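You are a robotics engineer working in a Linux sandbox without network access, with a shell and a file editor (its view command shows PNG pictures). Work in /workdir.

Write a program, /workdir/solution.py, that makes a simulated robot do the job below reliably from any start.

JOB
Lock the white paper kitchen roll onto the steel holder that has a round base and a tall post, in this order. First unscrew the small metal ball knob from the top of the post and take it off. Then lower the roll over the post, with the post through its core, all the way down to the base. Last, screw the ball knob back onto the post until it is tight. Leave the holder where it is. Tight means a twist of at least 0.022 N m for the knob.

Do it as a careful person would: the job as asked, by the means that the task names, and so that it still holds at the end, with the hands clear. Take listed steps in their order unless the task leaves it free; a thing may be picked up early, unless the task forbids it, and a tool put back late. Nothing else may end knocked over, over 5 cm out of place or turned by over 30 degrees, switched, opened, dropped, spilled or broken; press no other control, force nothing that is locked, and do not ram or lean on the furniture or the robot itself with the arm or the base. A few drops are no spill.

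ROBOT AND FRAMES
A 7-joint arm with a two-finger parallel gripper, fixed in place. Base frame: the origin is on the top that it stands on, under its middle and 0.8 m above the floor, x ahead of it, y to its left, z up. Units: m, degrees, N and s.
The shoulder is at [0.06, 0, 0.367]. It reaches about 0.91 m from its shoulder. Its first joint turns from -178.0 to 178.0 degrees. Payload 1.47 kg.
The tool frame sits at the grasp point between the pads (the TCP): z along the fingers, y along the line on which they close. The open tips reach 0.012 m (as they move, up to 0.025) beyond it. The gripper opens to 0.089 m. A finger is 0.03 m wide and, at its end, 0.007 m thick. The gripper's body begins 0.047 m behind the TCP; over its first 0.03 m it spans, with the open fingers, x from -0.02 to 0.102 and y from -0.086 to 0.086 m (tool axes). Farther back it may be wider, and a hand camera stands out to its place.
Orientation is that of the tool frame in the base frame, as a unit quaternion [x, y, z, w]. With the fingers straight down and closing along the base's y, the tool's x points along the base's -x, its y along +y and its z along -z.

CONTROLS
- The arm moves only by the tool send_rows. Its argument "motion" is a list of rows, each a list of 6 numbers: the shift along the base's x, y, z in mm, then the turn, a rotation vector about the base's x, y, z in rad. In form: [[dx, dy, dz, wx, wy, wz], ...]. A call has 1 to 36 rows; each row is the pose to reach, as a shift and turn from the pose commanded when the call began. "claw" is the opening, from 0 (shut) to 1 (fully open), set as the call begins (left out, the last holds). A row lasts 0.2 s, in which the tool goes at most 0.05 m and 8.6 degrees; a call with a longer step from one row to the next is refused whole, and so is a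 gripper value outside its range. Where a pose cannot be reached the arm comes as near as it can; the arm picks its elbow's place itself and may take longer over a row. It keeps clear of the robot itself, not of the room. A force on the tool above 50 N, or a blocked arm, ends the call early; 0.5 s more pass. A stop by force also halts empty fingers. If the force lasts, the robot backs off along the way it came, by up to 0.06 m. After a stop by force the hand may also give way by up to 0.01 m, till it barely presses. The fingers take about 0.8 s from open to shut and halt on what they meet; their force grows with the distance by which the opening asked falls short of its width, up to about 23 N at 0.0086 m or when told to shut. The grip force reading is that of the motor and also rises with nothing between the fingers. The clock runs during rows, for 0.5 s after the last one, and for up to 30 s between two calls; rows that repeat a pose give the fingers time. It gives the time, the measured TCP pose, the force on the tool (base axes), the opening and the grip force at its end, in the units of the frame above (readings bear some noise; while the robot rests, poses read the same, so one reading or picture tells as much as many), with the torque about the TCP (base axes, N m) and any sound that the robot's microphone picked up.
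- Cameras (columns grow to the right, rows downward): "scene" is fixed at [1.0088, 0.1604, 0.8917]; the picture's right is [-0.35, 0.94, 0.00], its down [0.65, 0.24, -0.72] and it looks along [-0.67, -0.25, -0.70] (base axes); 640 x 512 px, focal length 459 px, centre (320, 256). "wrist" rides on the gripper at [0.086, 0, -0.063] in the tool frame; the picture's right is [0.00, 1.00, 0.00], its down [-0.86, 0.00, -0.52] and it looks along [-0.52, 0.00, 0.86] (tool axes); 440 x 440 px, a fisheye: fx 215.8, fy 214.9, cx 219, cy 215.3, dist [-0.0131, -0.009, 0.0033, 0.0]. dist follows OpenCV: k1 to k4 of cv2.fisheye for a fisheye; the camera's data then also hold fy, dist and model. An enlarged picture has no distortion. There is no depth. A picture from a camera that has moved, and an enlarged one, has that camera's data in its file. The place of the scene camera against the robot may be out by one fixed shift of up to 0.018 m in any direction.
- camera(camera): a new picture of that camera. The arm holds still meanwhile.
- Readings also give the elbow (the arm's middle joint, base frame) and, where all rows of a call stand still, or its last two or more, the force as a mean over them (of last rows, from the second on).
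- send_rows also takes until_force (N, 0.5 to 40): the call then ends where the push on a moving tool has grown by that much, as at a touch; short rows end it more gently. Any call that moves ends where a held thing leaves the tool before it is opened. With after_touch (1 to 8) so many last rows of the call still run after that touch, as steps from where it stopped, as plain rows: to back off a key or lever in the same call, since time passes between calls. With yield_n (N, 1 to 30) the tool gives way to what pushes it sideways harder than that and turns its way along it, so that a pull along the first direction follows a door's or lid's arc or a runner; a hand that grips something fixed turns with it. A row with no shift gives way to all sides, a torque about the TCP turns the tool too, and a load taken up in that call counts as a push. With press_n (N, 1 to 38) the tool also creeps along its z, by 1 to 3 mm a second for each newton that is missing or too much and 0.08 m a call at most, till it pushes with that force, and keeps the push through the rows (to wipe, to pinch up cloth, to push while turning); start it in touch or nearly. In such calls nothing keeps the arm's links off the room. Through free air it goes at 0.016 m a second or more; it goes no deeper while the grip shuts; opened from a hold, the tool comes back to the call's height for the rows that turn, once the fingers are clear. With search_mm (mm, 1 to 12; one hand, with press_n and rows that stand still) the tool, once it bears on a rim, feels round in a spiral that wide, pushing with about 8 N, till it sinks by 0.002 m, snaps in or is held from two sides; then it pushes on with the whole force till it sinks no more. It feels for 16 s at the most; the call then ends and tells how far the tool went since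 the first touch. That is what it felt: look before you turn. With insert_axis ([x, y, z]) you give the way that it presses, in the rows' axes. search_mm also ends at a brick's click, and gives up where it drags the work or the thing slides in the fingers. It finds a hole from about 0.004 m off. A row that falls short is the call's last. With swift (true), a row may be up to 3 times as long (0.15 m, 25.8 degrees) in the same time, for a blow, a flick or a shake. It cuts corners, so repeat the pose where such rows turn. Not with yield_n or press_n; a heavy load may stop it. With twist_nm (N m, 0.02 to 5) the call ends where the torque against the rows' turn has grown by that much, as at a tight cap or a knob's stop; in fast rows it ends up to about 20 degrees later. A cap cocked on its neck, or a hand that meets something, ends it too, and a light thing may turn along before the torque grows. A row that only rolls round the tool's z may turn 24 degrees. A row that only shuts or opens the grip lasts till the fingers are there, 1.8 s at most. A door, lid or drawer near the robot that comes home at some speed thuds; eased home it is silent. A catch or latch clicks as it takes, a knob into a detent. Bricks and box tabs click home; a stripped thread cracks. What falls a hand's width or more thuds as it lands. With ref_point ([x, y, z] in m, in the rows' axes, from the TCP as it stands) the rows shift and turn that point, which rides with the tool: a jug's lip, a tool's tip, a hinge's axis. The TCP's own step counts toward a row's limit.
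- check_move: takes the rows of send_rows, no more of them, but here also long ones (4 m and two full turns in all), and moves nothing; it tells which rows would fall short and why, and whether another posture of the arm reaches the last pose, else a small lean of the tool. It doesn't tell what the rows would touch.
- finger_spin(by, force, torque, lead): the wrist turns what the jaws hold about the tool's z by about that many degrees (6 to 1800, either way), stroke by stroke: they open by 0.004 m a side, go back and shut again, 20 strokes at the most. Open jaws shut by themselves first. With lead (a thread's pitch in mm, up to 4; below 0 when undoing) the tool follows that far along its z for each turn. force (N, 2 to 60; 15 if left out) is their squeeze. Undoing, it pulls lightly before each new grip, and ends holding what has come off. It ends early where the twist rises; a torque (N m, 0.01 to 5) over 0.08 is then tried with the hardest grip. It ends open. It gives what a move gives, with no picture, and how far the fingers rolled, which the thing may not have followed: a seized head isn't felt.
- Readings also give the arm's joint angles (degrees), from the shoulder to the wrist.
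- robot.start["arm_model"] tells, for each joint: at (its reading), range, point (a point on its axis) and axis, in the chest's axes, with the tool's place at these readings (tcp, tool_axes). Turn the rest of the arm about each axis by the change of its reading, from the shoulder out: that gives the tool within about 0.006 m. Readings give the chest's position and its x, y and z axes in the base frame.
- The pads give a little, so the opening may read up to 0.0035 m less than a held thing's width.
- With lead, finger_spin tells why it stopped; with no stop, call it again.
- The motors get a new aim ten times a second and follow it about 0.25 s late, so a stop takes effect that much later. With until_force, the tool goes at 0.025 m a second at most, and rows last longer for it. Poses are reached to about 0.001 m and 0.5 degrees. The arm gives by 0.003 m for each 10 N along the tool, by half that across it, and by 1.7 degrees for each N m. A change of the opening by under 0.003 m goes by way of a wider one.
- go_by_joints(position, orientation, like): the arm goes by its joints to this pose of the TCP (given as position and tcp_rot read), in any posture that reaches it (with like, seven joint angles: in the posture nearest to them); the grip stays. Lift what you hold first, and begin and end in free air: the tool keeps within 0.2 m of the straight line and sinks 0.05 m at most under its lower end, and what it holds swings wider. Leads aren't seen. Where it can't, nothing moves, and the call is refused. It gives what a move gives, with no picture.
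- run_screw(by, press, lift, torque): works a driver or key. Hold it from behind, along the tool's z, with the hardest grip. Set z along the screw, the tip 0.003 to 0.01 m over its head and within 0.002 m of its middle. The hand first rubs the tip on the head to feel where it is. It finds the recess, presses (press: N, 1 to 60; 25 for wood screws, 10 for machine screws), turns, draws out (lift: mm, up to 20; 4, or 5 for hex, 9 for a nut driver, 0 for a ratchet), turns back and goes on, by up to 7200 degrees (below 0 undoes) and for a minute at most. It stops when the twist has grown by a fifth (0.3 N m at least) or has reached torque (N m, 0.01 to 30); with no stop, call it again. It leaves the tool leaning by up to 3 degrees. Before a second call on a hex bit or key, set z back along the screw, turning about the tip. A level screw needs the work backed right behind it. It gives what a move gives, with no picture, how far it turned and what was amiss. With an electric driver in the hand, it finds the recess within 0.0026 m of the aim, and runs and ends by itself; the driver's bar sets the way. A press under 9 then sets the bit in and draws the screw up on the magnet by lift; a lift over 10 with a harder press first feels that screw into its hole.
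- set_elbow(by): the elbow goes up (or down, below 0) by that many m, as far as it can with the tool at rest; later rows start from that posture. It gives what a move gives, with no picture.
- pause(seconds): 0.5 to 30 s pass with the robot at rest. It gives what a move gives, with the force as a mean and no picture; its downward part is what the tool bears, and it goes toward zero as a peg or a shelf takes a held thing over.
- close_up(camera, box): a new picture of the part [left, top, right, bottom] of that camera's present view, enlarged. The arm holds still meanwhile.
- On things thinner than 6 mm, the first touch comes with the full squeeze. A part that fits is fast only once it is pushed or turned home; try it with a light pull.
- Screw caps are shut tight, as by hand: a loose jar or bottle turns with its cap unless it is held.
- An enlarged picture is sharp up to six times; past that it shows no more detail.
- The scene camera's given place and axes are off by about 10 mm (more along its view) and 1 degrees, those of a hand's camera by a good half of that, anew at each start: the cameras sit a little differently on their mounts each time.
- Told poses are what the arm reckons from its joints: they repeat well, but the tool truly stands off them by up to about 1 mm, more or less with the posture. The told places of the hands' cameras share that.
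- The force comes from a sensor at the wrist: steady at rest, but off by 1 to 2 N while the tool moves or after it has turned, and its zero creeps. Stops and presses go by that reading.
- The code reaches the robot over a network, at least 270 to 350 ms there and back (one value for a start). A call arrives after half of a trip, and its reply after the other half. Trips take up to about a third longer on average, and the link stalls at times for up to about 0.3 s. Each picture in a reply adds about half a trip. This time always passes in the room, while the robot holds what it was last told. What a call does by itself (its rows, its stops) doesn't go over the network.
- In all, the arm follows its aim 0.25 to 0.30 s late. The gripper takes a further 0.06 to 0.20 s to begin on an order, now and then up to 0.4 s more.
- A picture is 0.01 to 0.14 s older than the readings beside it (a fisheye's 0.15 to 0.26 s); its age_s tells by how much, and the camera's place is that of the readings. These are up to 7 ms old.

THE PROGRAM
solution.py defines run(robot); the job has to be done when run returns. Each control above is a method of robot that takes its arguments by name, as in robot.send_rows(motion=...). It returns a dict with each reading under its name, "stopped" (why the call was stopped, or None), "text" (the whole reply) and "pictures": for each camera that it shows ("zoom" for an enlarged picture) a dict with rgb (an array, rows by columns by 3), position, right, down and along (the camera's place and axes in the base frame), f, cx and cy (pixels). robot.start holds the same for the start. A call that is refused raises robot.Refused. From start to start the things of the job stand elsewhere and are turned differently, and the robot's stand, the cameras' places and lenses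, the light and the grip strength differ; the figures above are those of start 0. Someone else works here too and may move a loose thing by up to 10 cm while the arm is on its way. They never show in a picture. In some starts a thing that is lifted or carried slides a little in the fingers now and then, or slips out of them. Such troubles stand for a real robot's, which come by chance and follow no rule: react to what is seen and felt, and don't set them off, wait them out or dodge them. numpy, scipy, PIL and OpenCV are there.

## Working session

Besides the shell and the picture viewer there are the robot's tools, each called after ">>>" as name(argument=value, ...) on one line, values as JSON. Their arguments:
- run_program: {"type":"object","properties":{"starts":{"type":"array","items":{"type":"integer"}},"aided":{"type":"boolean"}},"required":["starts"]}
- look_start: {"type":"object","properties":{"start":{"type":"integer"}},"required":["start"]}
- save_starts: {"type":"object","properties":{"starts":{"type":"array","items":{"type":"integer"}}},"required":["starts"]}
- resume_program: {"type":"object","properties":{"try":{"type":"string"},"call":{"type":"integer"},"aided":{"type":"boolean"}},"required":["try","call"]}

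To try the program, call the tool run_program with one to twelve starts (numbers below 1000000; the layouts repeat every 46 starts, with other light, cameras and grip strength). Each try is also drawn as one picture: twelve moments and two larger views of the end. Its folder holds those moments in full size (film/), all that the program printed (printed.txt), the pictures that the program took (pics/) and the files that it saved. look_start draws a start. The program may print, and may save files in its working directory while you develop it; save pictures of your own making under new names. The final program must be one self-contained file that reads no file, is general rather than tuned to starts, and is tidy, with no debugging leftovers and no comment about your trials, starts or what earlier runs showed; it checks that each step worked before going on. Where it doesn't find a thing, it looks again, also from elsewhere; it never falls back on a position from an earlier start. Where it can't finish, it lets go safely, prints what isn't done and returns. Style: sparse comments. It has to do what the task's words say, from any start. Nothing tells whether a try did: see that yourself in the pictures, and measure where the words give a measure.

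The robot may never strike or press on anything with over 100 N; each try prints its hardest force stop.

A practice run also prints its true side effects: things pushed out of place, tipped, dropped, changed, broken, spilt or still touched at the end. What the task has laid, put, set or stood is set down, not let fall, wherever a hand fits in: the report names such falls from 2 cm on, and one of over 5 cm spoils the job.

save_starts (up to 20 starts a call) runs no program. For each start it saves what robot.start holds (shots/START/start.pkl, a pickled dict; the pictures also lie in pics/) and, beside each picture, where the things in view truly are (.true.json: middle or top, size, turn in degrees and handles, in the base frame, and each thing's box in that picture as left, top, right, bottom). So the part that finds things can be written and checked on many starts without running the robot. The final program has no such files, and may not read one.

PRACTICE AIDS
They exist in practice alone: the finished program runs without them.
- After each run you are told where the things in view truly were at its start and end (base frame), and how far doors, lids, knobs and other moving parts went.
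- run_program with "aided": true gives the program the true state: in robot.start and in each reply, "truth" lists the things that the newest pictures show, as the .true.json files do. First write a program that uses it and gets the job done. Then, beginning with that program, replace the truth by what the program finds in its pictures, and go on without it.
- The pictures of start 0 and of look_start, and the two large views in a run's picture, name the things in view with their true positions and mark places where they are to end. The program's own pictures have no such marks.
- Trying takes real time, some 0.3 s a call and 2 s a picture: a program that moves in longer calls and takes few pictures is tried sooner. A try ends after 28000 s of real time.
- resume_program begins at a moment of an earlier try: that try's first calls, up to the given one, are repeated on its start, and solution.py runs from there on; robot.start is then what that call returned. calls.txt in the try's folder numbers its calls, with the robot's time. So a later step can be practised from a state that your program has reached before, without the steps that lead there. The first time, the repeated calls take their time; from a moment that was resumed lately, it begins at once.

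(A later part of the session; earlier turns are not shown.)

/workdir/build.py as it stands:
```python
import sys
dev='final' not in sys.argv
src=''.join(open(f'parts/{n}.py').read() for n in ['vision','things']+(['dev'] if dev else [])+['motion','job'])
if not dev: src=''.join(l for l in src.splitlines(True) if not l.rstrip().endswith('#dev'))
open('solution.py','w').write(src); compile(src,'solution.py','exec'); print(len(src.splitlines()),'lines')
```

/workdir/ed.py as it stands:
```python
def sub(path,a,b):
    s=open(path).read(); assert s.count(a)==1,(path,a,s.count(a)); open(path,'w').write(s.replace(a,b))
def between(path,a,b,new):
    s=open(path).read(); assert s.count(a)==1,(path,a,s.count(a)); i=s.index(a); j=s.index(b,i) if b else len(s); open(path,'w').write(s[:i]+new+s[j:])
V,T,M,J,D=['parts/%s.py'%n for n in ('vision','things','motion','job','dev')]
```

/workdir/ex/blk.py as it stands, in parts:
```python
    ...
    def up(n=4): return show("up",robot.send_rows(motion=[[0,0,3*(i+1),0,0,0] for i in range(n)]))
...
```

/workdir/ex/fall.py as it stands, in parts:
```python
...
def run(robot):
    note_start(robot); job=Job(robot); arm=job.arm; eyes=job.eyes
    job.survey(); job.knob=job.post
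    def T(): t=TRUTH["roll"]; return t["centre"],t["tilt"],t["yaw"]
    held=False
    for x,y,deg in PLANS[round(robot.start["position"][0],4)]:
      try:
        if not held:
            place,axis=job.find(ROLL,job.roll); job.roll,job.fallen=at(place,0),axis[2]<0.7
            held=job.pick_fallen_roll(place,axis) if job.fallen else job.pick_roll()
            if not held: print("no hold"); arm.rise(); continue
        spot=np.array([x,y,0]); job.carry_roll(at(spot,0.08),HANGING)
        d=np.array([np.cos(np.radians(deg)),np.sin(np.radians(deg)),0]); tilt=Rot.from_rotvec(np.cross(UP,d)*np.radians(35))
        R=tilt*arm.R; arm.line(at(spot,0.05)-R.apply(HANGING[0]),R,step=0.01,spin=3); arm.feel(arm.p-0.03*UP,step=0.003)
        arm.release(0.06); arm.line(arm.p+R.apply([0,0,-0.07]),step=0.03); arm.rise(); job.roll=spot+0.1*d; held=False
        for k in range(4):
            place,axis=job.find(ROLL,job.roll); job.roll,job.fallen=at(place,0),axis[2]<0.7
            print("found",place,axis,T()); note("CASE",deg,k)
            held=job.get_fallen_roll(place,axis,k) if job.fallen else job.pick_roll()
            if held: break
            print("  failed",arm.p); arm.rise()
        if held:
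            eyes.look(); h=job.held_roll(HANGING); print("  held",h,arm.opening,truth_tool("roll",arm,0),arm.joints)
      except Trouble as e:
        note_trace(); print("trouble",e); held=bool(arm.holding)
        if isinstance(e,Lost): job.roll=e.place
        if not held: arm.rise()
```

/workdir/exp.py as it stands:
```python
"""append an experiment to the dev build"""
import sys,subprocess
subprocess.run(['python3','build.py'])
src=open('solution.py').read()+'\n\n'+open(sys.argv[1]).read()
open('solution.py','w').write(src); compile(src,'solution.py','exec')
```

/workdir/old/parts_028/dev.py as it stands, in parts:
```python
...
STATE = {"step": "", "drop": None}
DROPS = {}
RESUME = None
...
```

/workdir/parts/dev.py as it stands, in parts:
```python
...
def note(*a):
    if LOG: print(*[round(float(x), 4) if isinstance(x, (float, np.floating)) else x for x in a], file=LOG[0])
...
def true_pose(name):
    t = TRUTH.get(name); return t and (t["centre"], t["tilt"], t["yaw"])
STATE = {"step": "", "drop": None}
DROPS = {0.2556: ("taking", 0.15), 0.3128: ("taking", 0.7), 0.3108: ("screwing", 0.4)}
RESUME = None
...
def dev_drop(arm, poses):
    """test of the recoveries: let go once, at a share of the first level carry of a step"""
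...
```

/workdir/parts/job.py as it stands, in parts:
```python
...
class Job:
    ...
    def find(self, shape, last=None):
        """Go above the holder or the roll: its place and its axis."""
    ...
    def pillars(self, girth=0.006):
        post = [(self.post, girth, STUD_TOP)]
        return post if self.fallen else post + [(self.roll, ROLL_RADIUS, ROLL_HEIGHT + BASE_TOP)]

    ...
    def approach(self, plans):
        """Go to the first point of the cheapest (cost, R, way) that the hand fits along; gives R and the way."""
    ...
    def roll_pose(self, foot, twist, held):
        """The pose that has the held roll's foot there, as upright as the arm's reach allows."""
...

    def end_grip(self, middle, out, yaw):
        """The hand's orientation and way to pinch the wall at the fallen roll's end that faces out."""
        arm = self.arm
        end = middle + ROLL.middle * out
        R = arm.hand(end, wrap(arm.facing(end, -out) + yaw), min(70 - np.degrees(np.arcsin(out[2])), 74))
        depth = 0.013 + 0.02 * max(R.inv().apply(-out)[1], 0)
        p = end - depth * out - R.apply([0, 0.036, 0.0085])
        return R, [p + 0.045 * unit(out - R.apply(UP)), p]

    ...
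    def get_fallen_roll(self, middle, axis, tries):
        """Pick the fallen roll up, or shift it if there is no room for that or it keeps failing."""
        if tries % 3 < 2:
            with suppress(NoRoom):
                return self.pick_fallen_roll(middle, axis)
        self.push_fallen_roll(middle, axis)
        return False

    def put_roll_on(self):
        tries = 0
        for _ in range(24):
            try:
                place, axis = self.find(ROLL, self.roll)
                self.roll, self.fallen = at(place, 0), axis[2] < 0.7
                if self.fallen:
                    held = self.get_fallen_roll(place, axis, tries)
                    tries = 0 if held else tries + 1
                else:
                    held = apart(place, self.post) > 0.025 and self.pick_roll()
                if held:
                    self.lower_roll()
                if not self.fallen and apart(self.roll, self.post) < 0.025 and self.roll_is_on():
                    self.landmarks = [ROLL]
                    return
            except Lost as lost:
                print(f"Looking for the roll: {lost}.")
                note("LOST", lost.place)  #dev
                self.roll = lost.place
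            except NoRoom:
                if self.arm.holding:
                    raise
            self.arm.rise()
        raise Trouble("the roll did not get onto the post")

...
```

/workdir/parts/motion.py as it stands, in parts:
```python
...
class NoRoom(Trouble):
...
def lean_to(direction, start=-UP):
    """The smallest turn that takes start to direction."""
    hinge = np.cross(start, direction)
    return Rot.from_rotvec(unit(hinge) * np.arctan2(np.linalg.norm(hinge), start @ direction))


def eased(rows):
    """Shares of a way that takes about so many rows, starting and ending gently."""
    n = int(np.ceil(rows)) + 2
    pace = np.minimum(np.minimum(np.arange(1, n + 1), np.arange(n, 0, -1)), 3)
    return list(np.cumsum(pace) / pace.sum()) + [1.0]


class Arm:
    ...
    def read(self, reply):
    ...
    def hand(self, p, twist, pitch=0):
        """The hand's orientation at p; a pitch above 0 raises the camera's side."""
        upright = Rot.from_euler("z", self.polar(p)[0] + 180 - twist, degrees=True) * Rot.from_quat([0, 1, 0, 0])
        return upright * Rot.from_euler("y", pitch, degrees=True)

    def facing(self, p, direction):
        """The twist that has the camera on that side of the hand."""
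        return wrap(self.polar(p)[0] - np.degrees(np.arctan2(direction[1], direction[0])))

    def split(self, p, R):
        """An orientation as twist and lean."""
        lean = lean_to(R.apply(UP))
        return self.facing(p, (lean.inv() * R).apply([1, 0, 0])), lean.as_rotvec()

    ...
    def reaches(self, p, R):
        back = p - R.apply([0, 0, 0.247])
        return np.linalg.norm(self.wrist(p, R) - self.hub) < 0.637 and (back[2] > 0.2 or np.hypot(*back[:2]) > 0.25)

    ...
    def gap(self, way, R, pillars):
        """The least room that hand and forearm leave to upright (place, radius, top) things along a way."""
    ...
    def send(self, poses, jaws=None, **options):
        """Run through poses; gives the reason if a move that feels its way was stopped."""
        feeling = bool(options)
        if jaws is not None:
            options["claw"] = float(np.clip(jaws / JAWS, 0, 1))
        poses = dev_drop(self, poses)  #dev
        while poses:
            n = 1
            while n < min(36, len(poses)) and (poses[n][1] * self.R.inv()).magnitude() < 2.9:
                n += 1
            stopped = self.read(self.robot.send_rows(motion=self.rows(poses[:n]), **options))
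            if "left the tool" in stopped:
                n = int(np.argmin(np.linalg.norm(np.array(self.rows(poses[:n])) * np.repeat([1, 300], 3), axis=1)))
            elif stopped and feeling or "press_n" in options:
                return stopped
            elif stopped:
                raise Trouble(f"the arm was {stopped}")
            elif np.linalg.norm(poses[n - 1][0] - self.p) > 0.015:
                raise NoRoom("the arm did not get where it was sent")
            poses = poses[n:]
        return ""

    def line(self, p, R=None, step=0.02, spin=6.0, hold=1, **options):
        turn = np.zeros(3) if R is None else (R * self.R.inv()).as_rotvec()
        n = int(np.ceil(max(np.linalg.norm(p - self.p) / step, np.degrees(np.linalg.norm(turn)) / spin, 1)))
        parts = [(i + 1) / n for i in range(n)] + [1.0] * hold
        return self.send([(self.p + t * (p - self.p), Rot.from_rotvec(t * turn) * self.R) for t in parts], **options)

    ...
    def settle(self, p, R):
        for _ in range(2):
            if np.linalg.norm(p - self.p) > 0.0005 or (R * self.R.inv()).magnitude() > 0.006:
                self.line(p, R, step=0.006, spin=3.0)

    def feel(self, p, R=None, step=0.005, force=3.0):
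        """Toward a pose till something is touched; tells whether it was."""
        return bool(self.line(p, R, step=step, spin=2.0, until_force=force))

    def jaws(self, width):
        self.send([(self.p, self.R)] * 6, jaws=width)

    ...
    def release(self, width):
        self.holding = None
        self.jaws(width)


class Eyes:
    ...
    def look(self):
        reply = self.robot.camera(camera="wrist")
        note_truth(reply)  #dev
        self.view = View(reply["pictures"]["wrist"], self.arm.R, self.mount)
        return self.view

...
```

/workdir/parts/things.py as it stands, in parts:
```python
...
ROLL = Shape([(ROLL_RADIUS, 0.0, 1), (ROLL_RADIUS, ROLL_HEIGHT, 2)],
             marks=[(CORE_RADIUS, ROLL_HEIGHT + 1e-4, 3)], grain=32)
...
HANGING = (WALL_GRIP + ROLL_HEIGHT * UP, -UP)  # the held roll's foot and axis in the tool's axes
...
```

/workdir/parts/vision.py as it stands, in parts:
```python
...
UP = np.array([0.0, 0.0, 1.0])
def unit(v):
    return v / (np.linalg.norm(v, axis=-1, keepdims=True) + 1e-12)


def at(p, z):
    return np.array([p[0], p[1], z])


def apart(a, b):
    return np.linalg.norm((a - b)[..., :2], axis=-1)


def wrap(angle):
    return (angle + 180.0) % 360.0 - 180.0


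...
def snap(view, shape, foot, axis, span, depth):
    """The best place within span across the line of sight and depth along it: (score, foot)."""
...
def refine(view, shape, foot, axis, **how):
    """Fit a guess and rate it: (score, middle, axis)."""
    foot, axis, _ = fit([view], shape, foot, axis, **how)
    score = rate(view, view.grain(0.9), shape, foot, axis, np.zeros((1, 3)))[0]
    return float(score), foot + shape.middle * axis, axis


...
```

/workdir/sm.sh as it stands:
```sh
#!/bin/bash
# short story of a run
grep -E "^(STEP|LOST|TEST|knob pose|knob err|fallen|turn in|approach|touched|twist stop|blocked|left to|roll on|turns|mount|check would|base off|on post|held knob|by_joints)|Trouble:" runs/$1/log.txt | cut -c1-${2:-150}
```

```bash
cd /workdir && cp -r parts old/parts_032 && cat > /tmp/e.py <<'EOF'
from ed import *
sub(M,'''        poses = dev_drop(self, poses)  #dev
''','''        poses = dev_drop(self, poses)  #dev
        elbow_moves = [-0.015, -0.03, 0.05]
''')
sub(M,'''            if "left the tool" in stopped:
                n = int(''','''            if "robot's body" in stopped:
                if not elbow_moves:
                    raise NoRoom("the arm is in its own way")
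                self.read(self.robot.set_elbow(by=elbow_moves.pop(0)))
            if "robot's body" in stopped or "left the tool" in stopped:
                n = int(''')
between(J,"    def end_grip(self, middle, out, yaw):","    def put_roll_on(self)",'''    def end_grip(self, middle, out, yaw, corner):
        """The hand's orientation and way to pinch the wall at the fallen roll's end that faces out.

        Where the hand cannot lie flat enough for a finger to enter the core, only that finger's corner goes in.
        """
        arm = self.arm
        pitch, depth, height = (45, 0.015, 0.001) if corner else (70, 0.03, 0.01)
        end = middle + ROLL.middle * out
        R = arm.hand(end, wrap(arm.facing(end, -out) + yaw), min(pitch - np.degrees(np.arcsin(out[2])), 74))
        depth += 0.02 * max(R.inv().apply(-out)[1], 0)
        p = end - depth * out + height * UP - R.apply([0.015, 0.036, 0.021])
        return R, [p + (depth + 0.015) * unit(out - R.apply(UP)), p]

    def pick_fallen_roll(self, middle, axis, tried):
        """Pinch the wall at one end and raise that end; tells whether the roll then hangs from the fingers."""
        arm, eyes = self.arm, self.eyes
        choices = [(out, yaw, corner) for out in (axis, -axis) for yaw in (0, -10, 10, -20, 20) for corner in (0, 1)]
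        plans = []
        for out, yaw, corner in choices:
            R, way = self.end_grip(middle, out, yaw, corner)
            failures = sum((R * old.inv()).magnitude() < 0.3 for old in tried)
            plans.append((abs(yaw) / 12 + 2.5 * corner + 2 * failures + abs(arm.split(middle, R)[0]) / 200, R, way))
        R, _ = self.approach(plans)
        tried.append(R)
        out, yaw, corner = next(choice for choice, plan in zip(choices, plans) if plan[1] is R)
        arm.jaws(0.066)
        view = eyes.look()
        foot = snap(view, ROLL, middle - ROLL.middle * out, out, 0.015, 0.01)[1]
        score, middle, out = refine(view, ROLL, foot, out, shift=[0.006] * 3, tilt=4, reach=6)
        note("fallen near", score, middle, out, "yaw", yaw, "corner", corner, true_pose("roll"))  #dev
        if score < 0.5:
            return False
        R, way = self.end_grip(middle, out, yaw, corner)
        arm.settle(way[0], R)
        arm.feel(way[1], R, step=0.003, force=4)
        if np.linalg.norm(way[1] - arm.p) > 0.006 or not arm.grip("roll", 0.02, 0.056):
            arm.line(way[0], R, step=0.006)
            return False
        if corner:
            self.stand_roll(middle, out)
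            return False
        self.roll = at(middle + 0.5 * ROLL.middle * out, 0)
        self.raise_end(*self.roll_pose(at(self.roll, 0.08), np.clip(arm.split(arm.p, R)[0], -170, 170), HANGING))
        return True

    def raise_end(self, p, R):
        """Bring the hand to a pose, turning it as the fallen roll that it holds rears up."""
        arm = self.arm
        arm.trail, self.fallen = [], False
        turn = (R * arm.R.inv()).as_rotvec()
        arm.send([(arm.p + (p - arm.p) * [t * t, t * t, t],
                   Rot.from_rotvec(turn * max(1 - np.arccos(min(t, 1)) / np.linalg.norm(turn), 0.2 * t)) * arm.R)
                  for t in np.sin(np.array(eased(30)) * np.pi / 2)])

    def stand_roll(self, middle, out):
        """Rear the roll up on its other end, without lifting it, and leave it standing."""
        arm = self.arm
        R = lean_to(UP, out) * arm.R
        grip = lean_to(UP, out).apply(arm.p - middle + ROLL.middle * out)

        def cost(foot):
            way = [foot + grip, foot + grip - R.apply([0, 0, 0.05])]
            return (not all(arm.reaches(p, R) for p in way)) + (arm.gap(way, R, self.pillars()) < 0.01) + (apart(foot, self.post) < 0.13)

        self.roll = min((at(middle + along * out, 0) for along in (0.05, 0.09, 0, 0.13, -0.05, -0.1)), key=cost)
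        note("stand at", self.roll, cost(self.roll))  #dev
        self.raise_end(self.roll + grip + 0.005 * UP, R)
        note("raised", true_pose("roll"))  #dev
        arm.feel(arm.p - 0.012 * UP, step=0.001)
        arm.release(0.066)
        arm.line(arm.p + 0.05 * unit(UP - R.apply(UP)), step=0.005)

''')
between(J,"    def put_roll_on(self)","                else:\n                    held = apart",'''    def put_roll_on(self):
        tried = []
        for _ in range(24):
            try:
                place, axis = self.find(ROLL, self.roll)
                self.roll, self.fallen = at(place, 0), axis[2] < 0.7
                if self.fallen:
                    held = self.pick_fallen_roll(place, axis, tried)
''')
s=open('ex/fall.py').read()
s=s.replace("job.get_fallen_roll(place,axis,k)","job.pick_fallen_roll(place,axis,tried)").replace("job.pick_fallen_roll(place,axis) if","job.pick_fallen_roll(place,axis,[]) if").replace("        for k in range(4):","        tried=[]\n        for k in range(4):")
s=s.replace(s.splitlines()[0],"PLANS={0.3128:[(0.58,0.05,178),(0.62,0.05,175),(0.40,0.08,5)],0.3108:[(0.52,0.07,175),(0.58,0.05,180),(0.36,0.08,0)]}")
open('ex/fall.py','w').write(s)
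sub(D,'DROPS = {0.2556: ("taking", 0.15), 0.3128: ("taking", 0.7), 0.3108: ("screwing", 0.4)}','DROPS = {}')
EOF
python3 /tmp/e.py && python3 exp.py ex/fall.py; for s in 0 2 4; do echo == $s; ./sm.sh 032_start$s 130 | grep -v "knob pose 0\.[0-4]" | sed -n '/LOST/,$p' | head -34; done
```

```text
1498 lines
== 0
LOST [ 0.3339 -0.0673  0.    ]
knob pose 0.7 [ 0.3347 -0.0674  0.0277] [0.0017 0.0054 1.    ] ([0.334, -0.067, 0.025], 0, -89.0)
approach 55 1.8137 0.0105
knob pose 0.51 [ 0.334  -0.0678  0.0248] [0.6806 0.7202 0.1345] ([0.334, -0.067, 0.025], 0, -89.0)
knob err [-0.     -0.0008 -0.0002] False
approach 65 2.5243 0.0068
by_joints refused [ 0.1771 -0.0939  0.4   ] 120.0
knob pose 0.72 [ 0.3339 -0.0673  0.0241] [-0.0187 -0.0009  0.9998] ([0.334, -0.067, 0.025], 0, -89.0)
approach 55 1.8063 0.0106
knob pose 0.52 [ 0.334  -0.0674  0.0249] [0.6694 0.731  0.1327] ([0.334, -0.067, 0.025], 0, -89.0)
knob err [ 0.     -0.0004 -0.0001] False
approach 65 2.5367 0.0071
approach 65 2.0772 0.0209
check would fall short: row 1, 2, 3 (row 1: joint 2, 4 at its end (1 is at the shoulder); short by 0.004 m and 2.0 degrees; no cle
approach 64 2.0925 0.0207
check would fall short: row 1, 2, 3 (row 1: joint 2, 4 at its end (1 is at the shoulder); short by 0.005 m and 2.0 degrees; no cle
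approach 63 2.3587 0.0208
check would fall short: row 2, 3 (row 2: joint 2, 4 at its end (1 is at the shoulder); short by 0.17 m and 0.0 degrees; another po
approach 62 2.9978 0.0088
check would fall short: row 2, 3 (row 2: joint 4 at its end (1 is at the shoulder); short by 0.073 m and 0.0 degrees; another post
approach 61 3.0273 0.0067
check would fall short: row 2, 3 (row 2: joint 2, 4 at its end (1 is at the shoulder); short by 0.162 m and 0.0 degrees; no clear 
approach 60 3.0703 0.0064
check would fall short: row 2, 3 (row 2: joint 2, 4 at its end (1 is at the shoulder); short by 0.162 m and 0.0 degrees; no clear 
approach 59 3.1664 0.04
check would fall short: row 2, 3 (row 2: joint 2, 4 at its end (1 is at the shoulder); short by 0.135 m and 0.0 degrees; another p
approach 58 3.2831 0.0316
knob pose 0.68 [ 0.336  -0.0708  0.0183] [0.0102 0.0363 0.9993] ([0.334, -0.067, 0.025], 0, -89.0)
approach 55 1.8676 0.0101
knob pose 0.53 [ 0.3328 -0.0678  0.0244] [0.7082 0.6921 0.1395] ([0.334, -0.067, 0.025], 0, -89.0)
knob err [-0.0012 -0.0008 -0.0006] False
approach 65 2.4695 0.007
approach 65 3.1565 0.0127
knob pose 0.8 [ 0.3365 -0.0661  0.0203] [ 0.0119 -0.0322  0.9994] ([0.334, -0.067, 0.025], 0, -89.0)
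== 2
LOST [0.4959 0.0397 0.    ]
knob pose 0.87 [0.4924 0.0385 0.0019] [ 0.0253 -0.0038  0.9997] ([0.496, 0.04, 0.013], 0, 110.0)
approach 55 0.0 0.0457
knob pose 0.83 [0.4953 0.0396 0.0126] [0.0082 0.0045 1.    ] ([0.496, 0.04, 0.013], 0, 110.0)
knob err [-0.0007 -0.0004 -0.0005] True
STEP lowering the roll over the post
base off [ 0.0001 -0.0002  0.    ]
left to fall 0.0149
roll on? 0.7525 [0.0011 0.0074 0.0149]
STEP screwing the knob back on tight
knob pose 0.88 [0.4921 0.0384 0.0012] [ 0.0215 -0.0001  0.9998] ([0.496, 0.04, 0.013], 0, 110.0)
approach 55 0.0487 0.0271
knob pose 0.81 [0.4951 0.0397 0.0126] [-0.0251  0.0042  0.9997] ([0.496, 0.04, 0.013], 0, 110.0)
knob err [-0.001  -0.0003 -0.0005] True
held knob [ 0.0009 -0.0001  0.0257] true (array([ 0.0013, -0.0004,  0.0264]), 1)
touched at 0.2708
on post 0.2698 [0.0002 0.0003 0.    ] [-0.0006 -0.0002]
twist stop 49.5104
twist stop 50.1781
on post 0.263 [0.0004 0.0001 0.    ] [-0.0004 -0.0005]
== 4
LOST [ 0.4931 -0.0756  0.    ]
knob pose 0.79 [ 0.4646 -0.0888 -0.0079] [ 0.0112 -0.0256  0.9996] ([0.471, -0.089, 0.013], 0, 119.0)
approach 55 0.0 0.0649
knob pose 0.87 [ 0.4708 -0.0891  0.0136] [-0.027  -0.0022  0.9996] ([0.471, -0.089, 0.013], 0, 119.0)
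knob err [-0.0008  0.     -0.0005] True
held knob [0.0002 0.     0.0263] true (array([ 0.0004, -0.    ,  0.0269]), 1)
touched at 0.2702
on post 0.2698 [-0.      0.0005  0.    ] [-0.0005  0.0002]
twist stop -30.5818
twist stop -28.5
on post 0.263 [0.     0.0005 0.    ] [-0.0004  0.0001]
```

>>> run_program(starts=[2,4], aided=true)

```text
start 2: the program ran to its end; ended at 327 s after 120 calls; force stops 0; side effects: roll stand roll is still touched; picture: runs/038_start2/film.png
truly, at the start (base frame, m): kitchen roll stand middle [0.294, -0.013, 0.138], turned -112.0 degrees; kitchen roll middle [0.641, -0.096, 0.113], turned -179.0 degrees; knob middle [0.294, -0.013, 0.275], turned -112.0 degrees
truly, at the end (base frame, m): kitchen roll stand middle [0.294, -0.013, 0.138], turned -112.0 degrees; kitchen roll middle [0.444, 0.084, 0.147], turned -160.0 degrees; lettuce leaf middle [0.5, 0.24, 0.025], its own corners [[0.467, 0.196, 0.024], [0.52, 0.191, 0.022], [0.547, 0.277, 0.036], [0.461, 0.27, 0.03]], 100% lying open; lettuce leaf middle [0.497, 0.238, 0.021], its own corners [[0.445, 0.213, 0.019], [0.529, 0.188, 0.021], [0.524, 0.279, 0.027], [0.449, 0.277, 0.023]], 100% lying open; tomato slice middle [0.395, 0.21, 0.022]; bun top middle [0.613, 0.242, 0.031]; bamboo board middle [0.431, 0.278, 0.01], turned 5.0 degrees; bun bottom middle [0.287, 0.214, 0.028]; tomato slice middle [0.38, 0.346, 0.022]; bun top middle [0.595, 0.37, 0.03]; bun bottom middle [0.267, 0.322, 0.028]
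found [0.4224 0.0883 0.0517] [ 0.9967 -0.0798 -0.0147] ([0.424, 0.088, 0.051], 90, 85.0)
  failed [0.2819 0.1419 0.0712]
found [0.4228 0.0874 0.051 ] [-0.9964  0.0848 -0.0031] ([0.424, 0.088, 0.051], 90, 85.0)
  failed [0.4443 0.0349 0.2729]
found [0.5047 0.1077 0.051 ] [ 0.9969  0.0784 -0.0021] ([0.506, 0.108, 0.05], 90, 94.0)
  held (array([0.0044, 0.0346, 0.2299]), array([-0.0086, -0.0052, -0.9999])) 0.0304 (array([0.    , 0.0311, 0.1208]), 1) [-72.1, 43.8, 105.5, 124.6, -42.7, 75.5, 75.1]
found [0.4685 0.0988 0.0507] [ 0.9999 -0.0095 -0.0068] ([0.47, 0.098, 0.05], 90, 146.0)
trouble the arm did not get where it was sent
trouble the arm did not get where it was sent

start 4: the program crashed; ended at 143 s after 62 calls; force stops 0; side effects: none; picture: runs/038_start4/film.png
truly, at the start (base frame, m): kitchen roll stand middle [0.231, -0.045, 0.138], turned -121.0 degrees; kitchen roll middle [0.426, 0.015, 0.113], turned -141.0 degrees; knob middle [0.231, -0.045, 0.275], turned -121.0 degrees
truly, at the end (base frame, m): kitchen roll stand middle [0.231, -0.045, 0.138], turned -121.0 degrees; kitchen roll middle [0.439, -0.064, 0.05], turned -87.0 degrees; knob middle [0.231, -0.045, 0.275], turned -121.0 degrees; tomato slice middle [0.394, 0.21, 0.022]; bun bottom middle [0.268, 0.218, 0.028]; lettuce leaf middle [0.496, 0.237, 0.021], its own corners [[0.444, 0.212, 0.019], [0.529, 0.186, 0.021], [0.524, 0.278, 0.027], [0.449, 0.276, 0.023]], 100% lying open; lettuce leaf middle [0.5, 0.238, 0.025], its own corners [[0.467, 0.195, 0.024], [0.52, 0.19, 0.022], [0.546, 0.275, 0.037], [0.461, 0.268, 0.03]], 100% lying open; bamboo board middle [0.43, 0.276, 0.01], turned 5.0 degrees; bun top middle [0.613, 0.241, 0.031]; bun bottom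 middle [0.267, 0.321, 0.028]; tomato slice middle [0.38, 0.345, 0.022]
found [0.3546 0.0524 0.051 ] [ 0.9942 -0.1058 -0.018 ] ([0.355, 0.051, 0.05], 90, 84.0)
  failed [0.3806 0.0128 0.2758]
trouble the arm did not get where it was sent
Traceback (most recent call last):
  File "solution.py", line 1523, in run
    print("  failed",arm.p); arm.rise()
                             ~~~~~~~~^^
  File "solution.py", line 612, in rise
    self.arc(p, self.hand(p, np.clip(self.twist, -170, 170)))
    ~~~~~~~~^^^^^^^^^^^^^^^^^^^^^^^^^^^^^^^^^^^^^^^^^^^^^^^^^
  File "solution.py", line 580, in arc
    return self.send(poses, **options)
           ~~~~~~~~~^^^^^^^^^^^^^^^^^^
  File "solution.py", line 558, in send
    raise NoRoom("the arm did not get where it was sent")
<run_path>.NoRoom: the arm did not get where it was sent

During handling of the above exception, another exception occurred:

Traceback (most recent call last):
  File "solution.py", line 1529, in run
    if not held: arm.rise()
                 ~~~~~~~~^^
  File "solution.py", line 612, in rise
    self.arc(p, self.hand(p, np.clip(self.twist, -170, 170)))
    ~~~~~~~~^^^^^^^^^^^^^^^^^^^^^^^^^^^^^^^^^^^^^^^^^^^^^^^^^
  File "solution.py", line 580, in arc
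    return self.send(poses, **options)
           ~~~~~~~~~^^^^^^^^^^^^^^^^^^
  File "solution.py", line 558, in send
    raise NoRoom("the arm did not get where it was sent")
<run_path>.NoRoom: the arm did not get where it was sent
```

```bash
cd /workdir && ls parts runs | tail -60 && wc -l parts/*.py && cat build.py exp.py ex/fall.py
```

```text
011_start6
012_start14
012_start15
012_start26
013_start0
013_start15
013_start26
013_start4
013_start6
013_start8
014_start0
015_start0
016_start0
017_start8
018_start8
019_start8
020_start4
021_start4
022_start4
023_start4
024_start0
024_start15
024_start26
024_start4
024_start6
024_start8
025_start0
025_start1
025_start2
025_start3
025_start5
025_start8
026_start1
026_start4
027_start1
027_start4
028_start2
028_start4
029_start2
029_start4
030_start0
030_start14
030_start2
030_start21
030_start3
030_start5
031_start21
032_start0
032_start15
032_start16
032_start2
032_start21
032_start4
033_start21
034_start21
035_start21
036_start21
037_start21
038_start2
038_start4
   43 parts/dev.py
  757 parts/job.py
  322 parts/motion.py
   34 parts/things.py
  342 parts/vision.py
 1498 total
import sys
dev='final' not in sys.argv
src=''.join(open(f'parts/{n}.py').read() for n in ['vision','things']+(['dev'] if dev else [])+['motion','job'])
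if not dev: src=''.join(l for l in src.splitlines(True) if not l.rstrip().endswith('#dev'))
open('solution.py','w').write(src); compile(src,'solution.py','exec'); print(len(src.splitlines()),'lines')
"""append an experiment to the dev build"""
import sys,subprocess
subprocess.run(['python3','build.py'])
src=open('solution.py').read()+'\n\n'+open(sys.argv[1]).read()
open('solution.py','w').write(src); compile(src,'solution.py','exec')
PLANS={0.3128:[(0.58,0.05,178),(0.62,0.05,175),(0.40,0.08,5)],0.3108:[(0.52,0.07,175),(0.58,0.05,180),(0.36,0.08,0)]}
def run(robot):
    note_start(robot); job=Job(robot); arm=job.arm; eyes=job.eyes
    job.survey(); job.knob=job.post
    def T(): t=TRUTH["roll"]; return t["centre"],t["tilt"],t["yaw"]
    held=False
    for x,y,deg in PLANS[round(robot.start["position"][0],4)]:
      try:
        if not held:
            place,axis=job.find(ROLL,job.roll); job.roll,job.fallen=at(place,0),axis[2]<0.7
            held=job.pick_fallen_roll(place,axis,[]) if job.fallen else job.pick_roll()
            if not held: print("no hold"); arm.rise(); continue
        spot=np.array([x,y,0]); job.carry_roll(at(spot,0.08),HANGING)
        d=np.array([np.cos(np.radians(deg)),np.sin(np.radians(deg)),0]); tilt=Rot.from_rotvec(np.cross(UP,d)*np.radians(35))
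        R=tilt*arm.R; arm.line(at(spot,0.05)-R.apply(HANGING[0]),R,step=0.01,spin=3); arm.feel(arm.p-0.03*UP,step=0.003)
        arm.release(0.06); arm.line(arm.p+R.apply([0,0,-0.07]),step=0.03); arm.rise(); job.roll=spot+0.1*d; held=False
        tried=[]
        for k in range(4):
            place,axis=job.find(ROLL,job.roll); job.roll,job.fallen=at(place,0),axis[2]<0.7
            print("found",place,axis,T()); note("CASE",deg,k)
            held=job.pick_fallen_roll(place,axis,tried) if job.fallen else job.pick_roll()
            if held: break
            print("  failed",arm.p); arm.rise()
        if held:
            eyes.look(); h=job.held_roll(HANGING); print("  held",h,arm.opening,truth_tool("roll",arm,0),arm.joints)
      except Trouble as e:
        note_trace(); print("trouble",e); held=bool(arm.holding)
        if isinstance(e,Lost): job.roll=e.place
        if not held: arm.rise()
```

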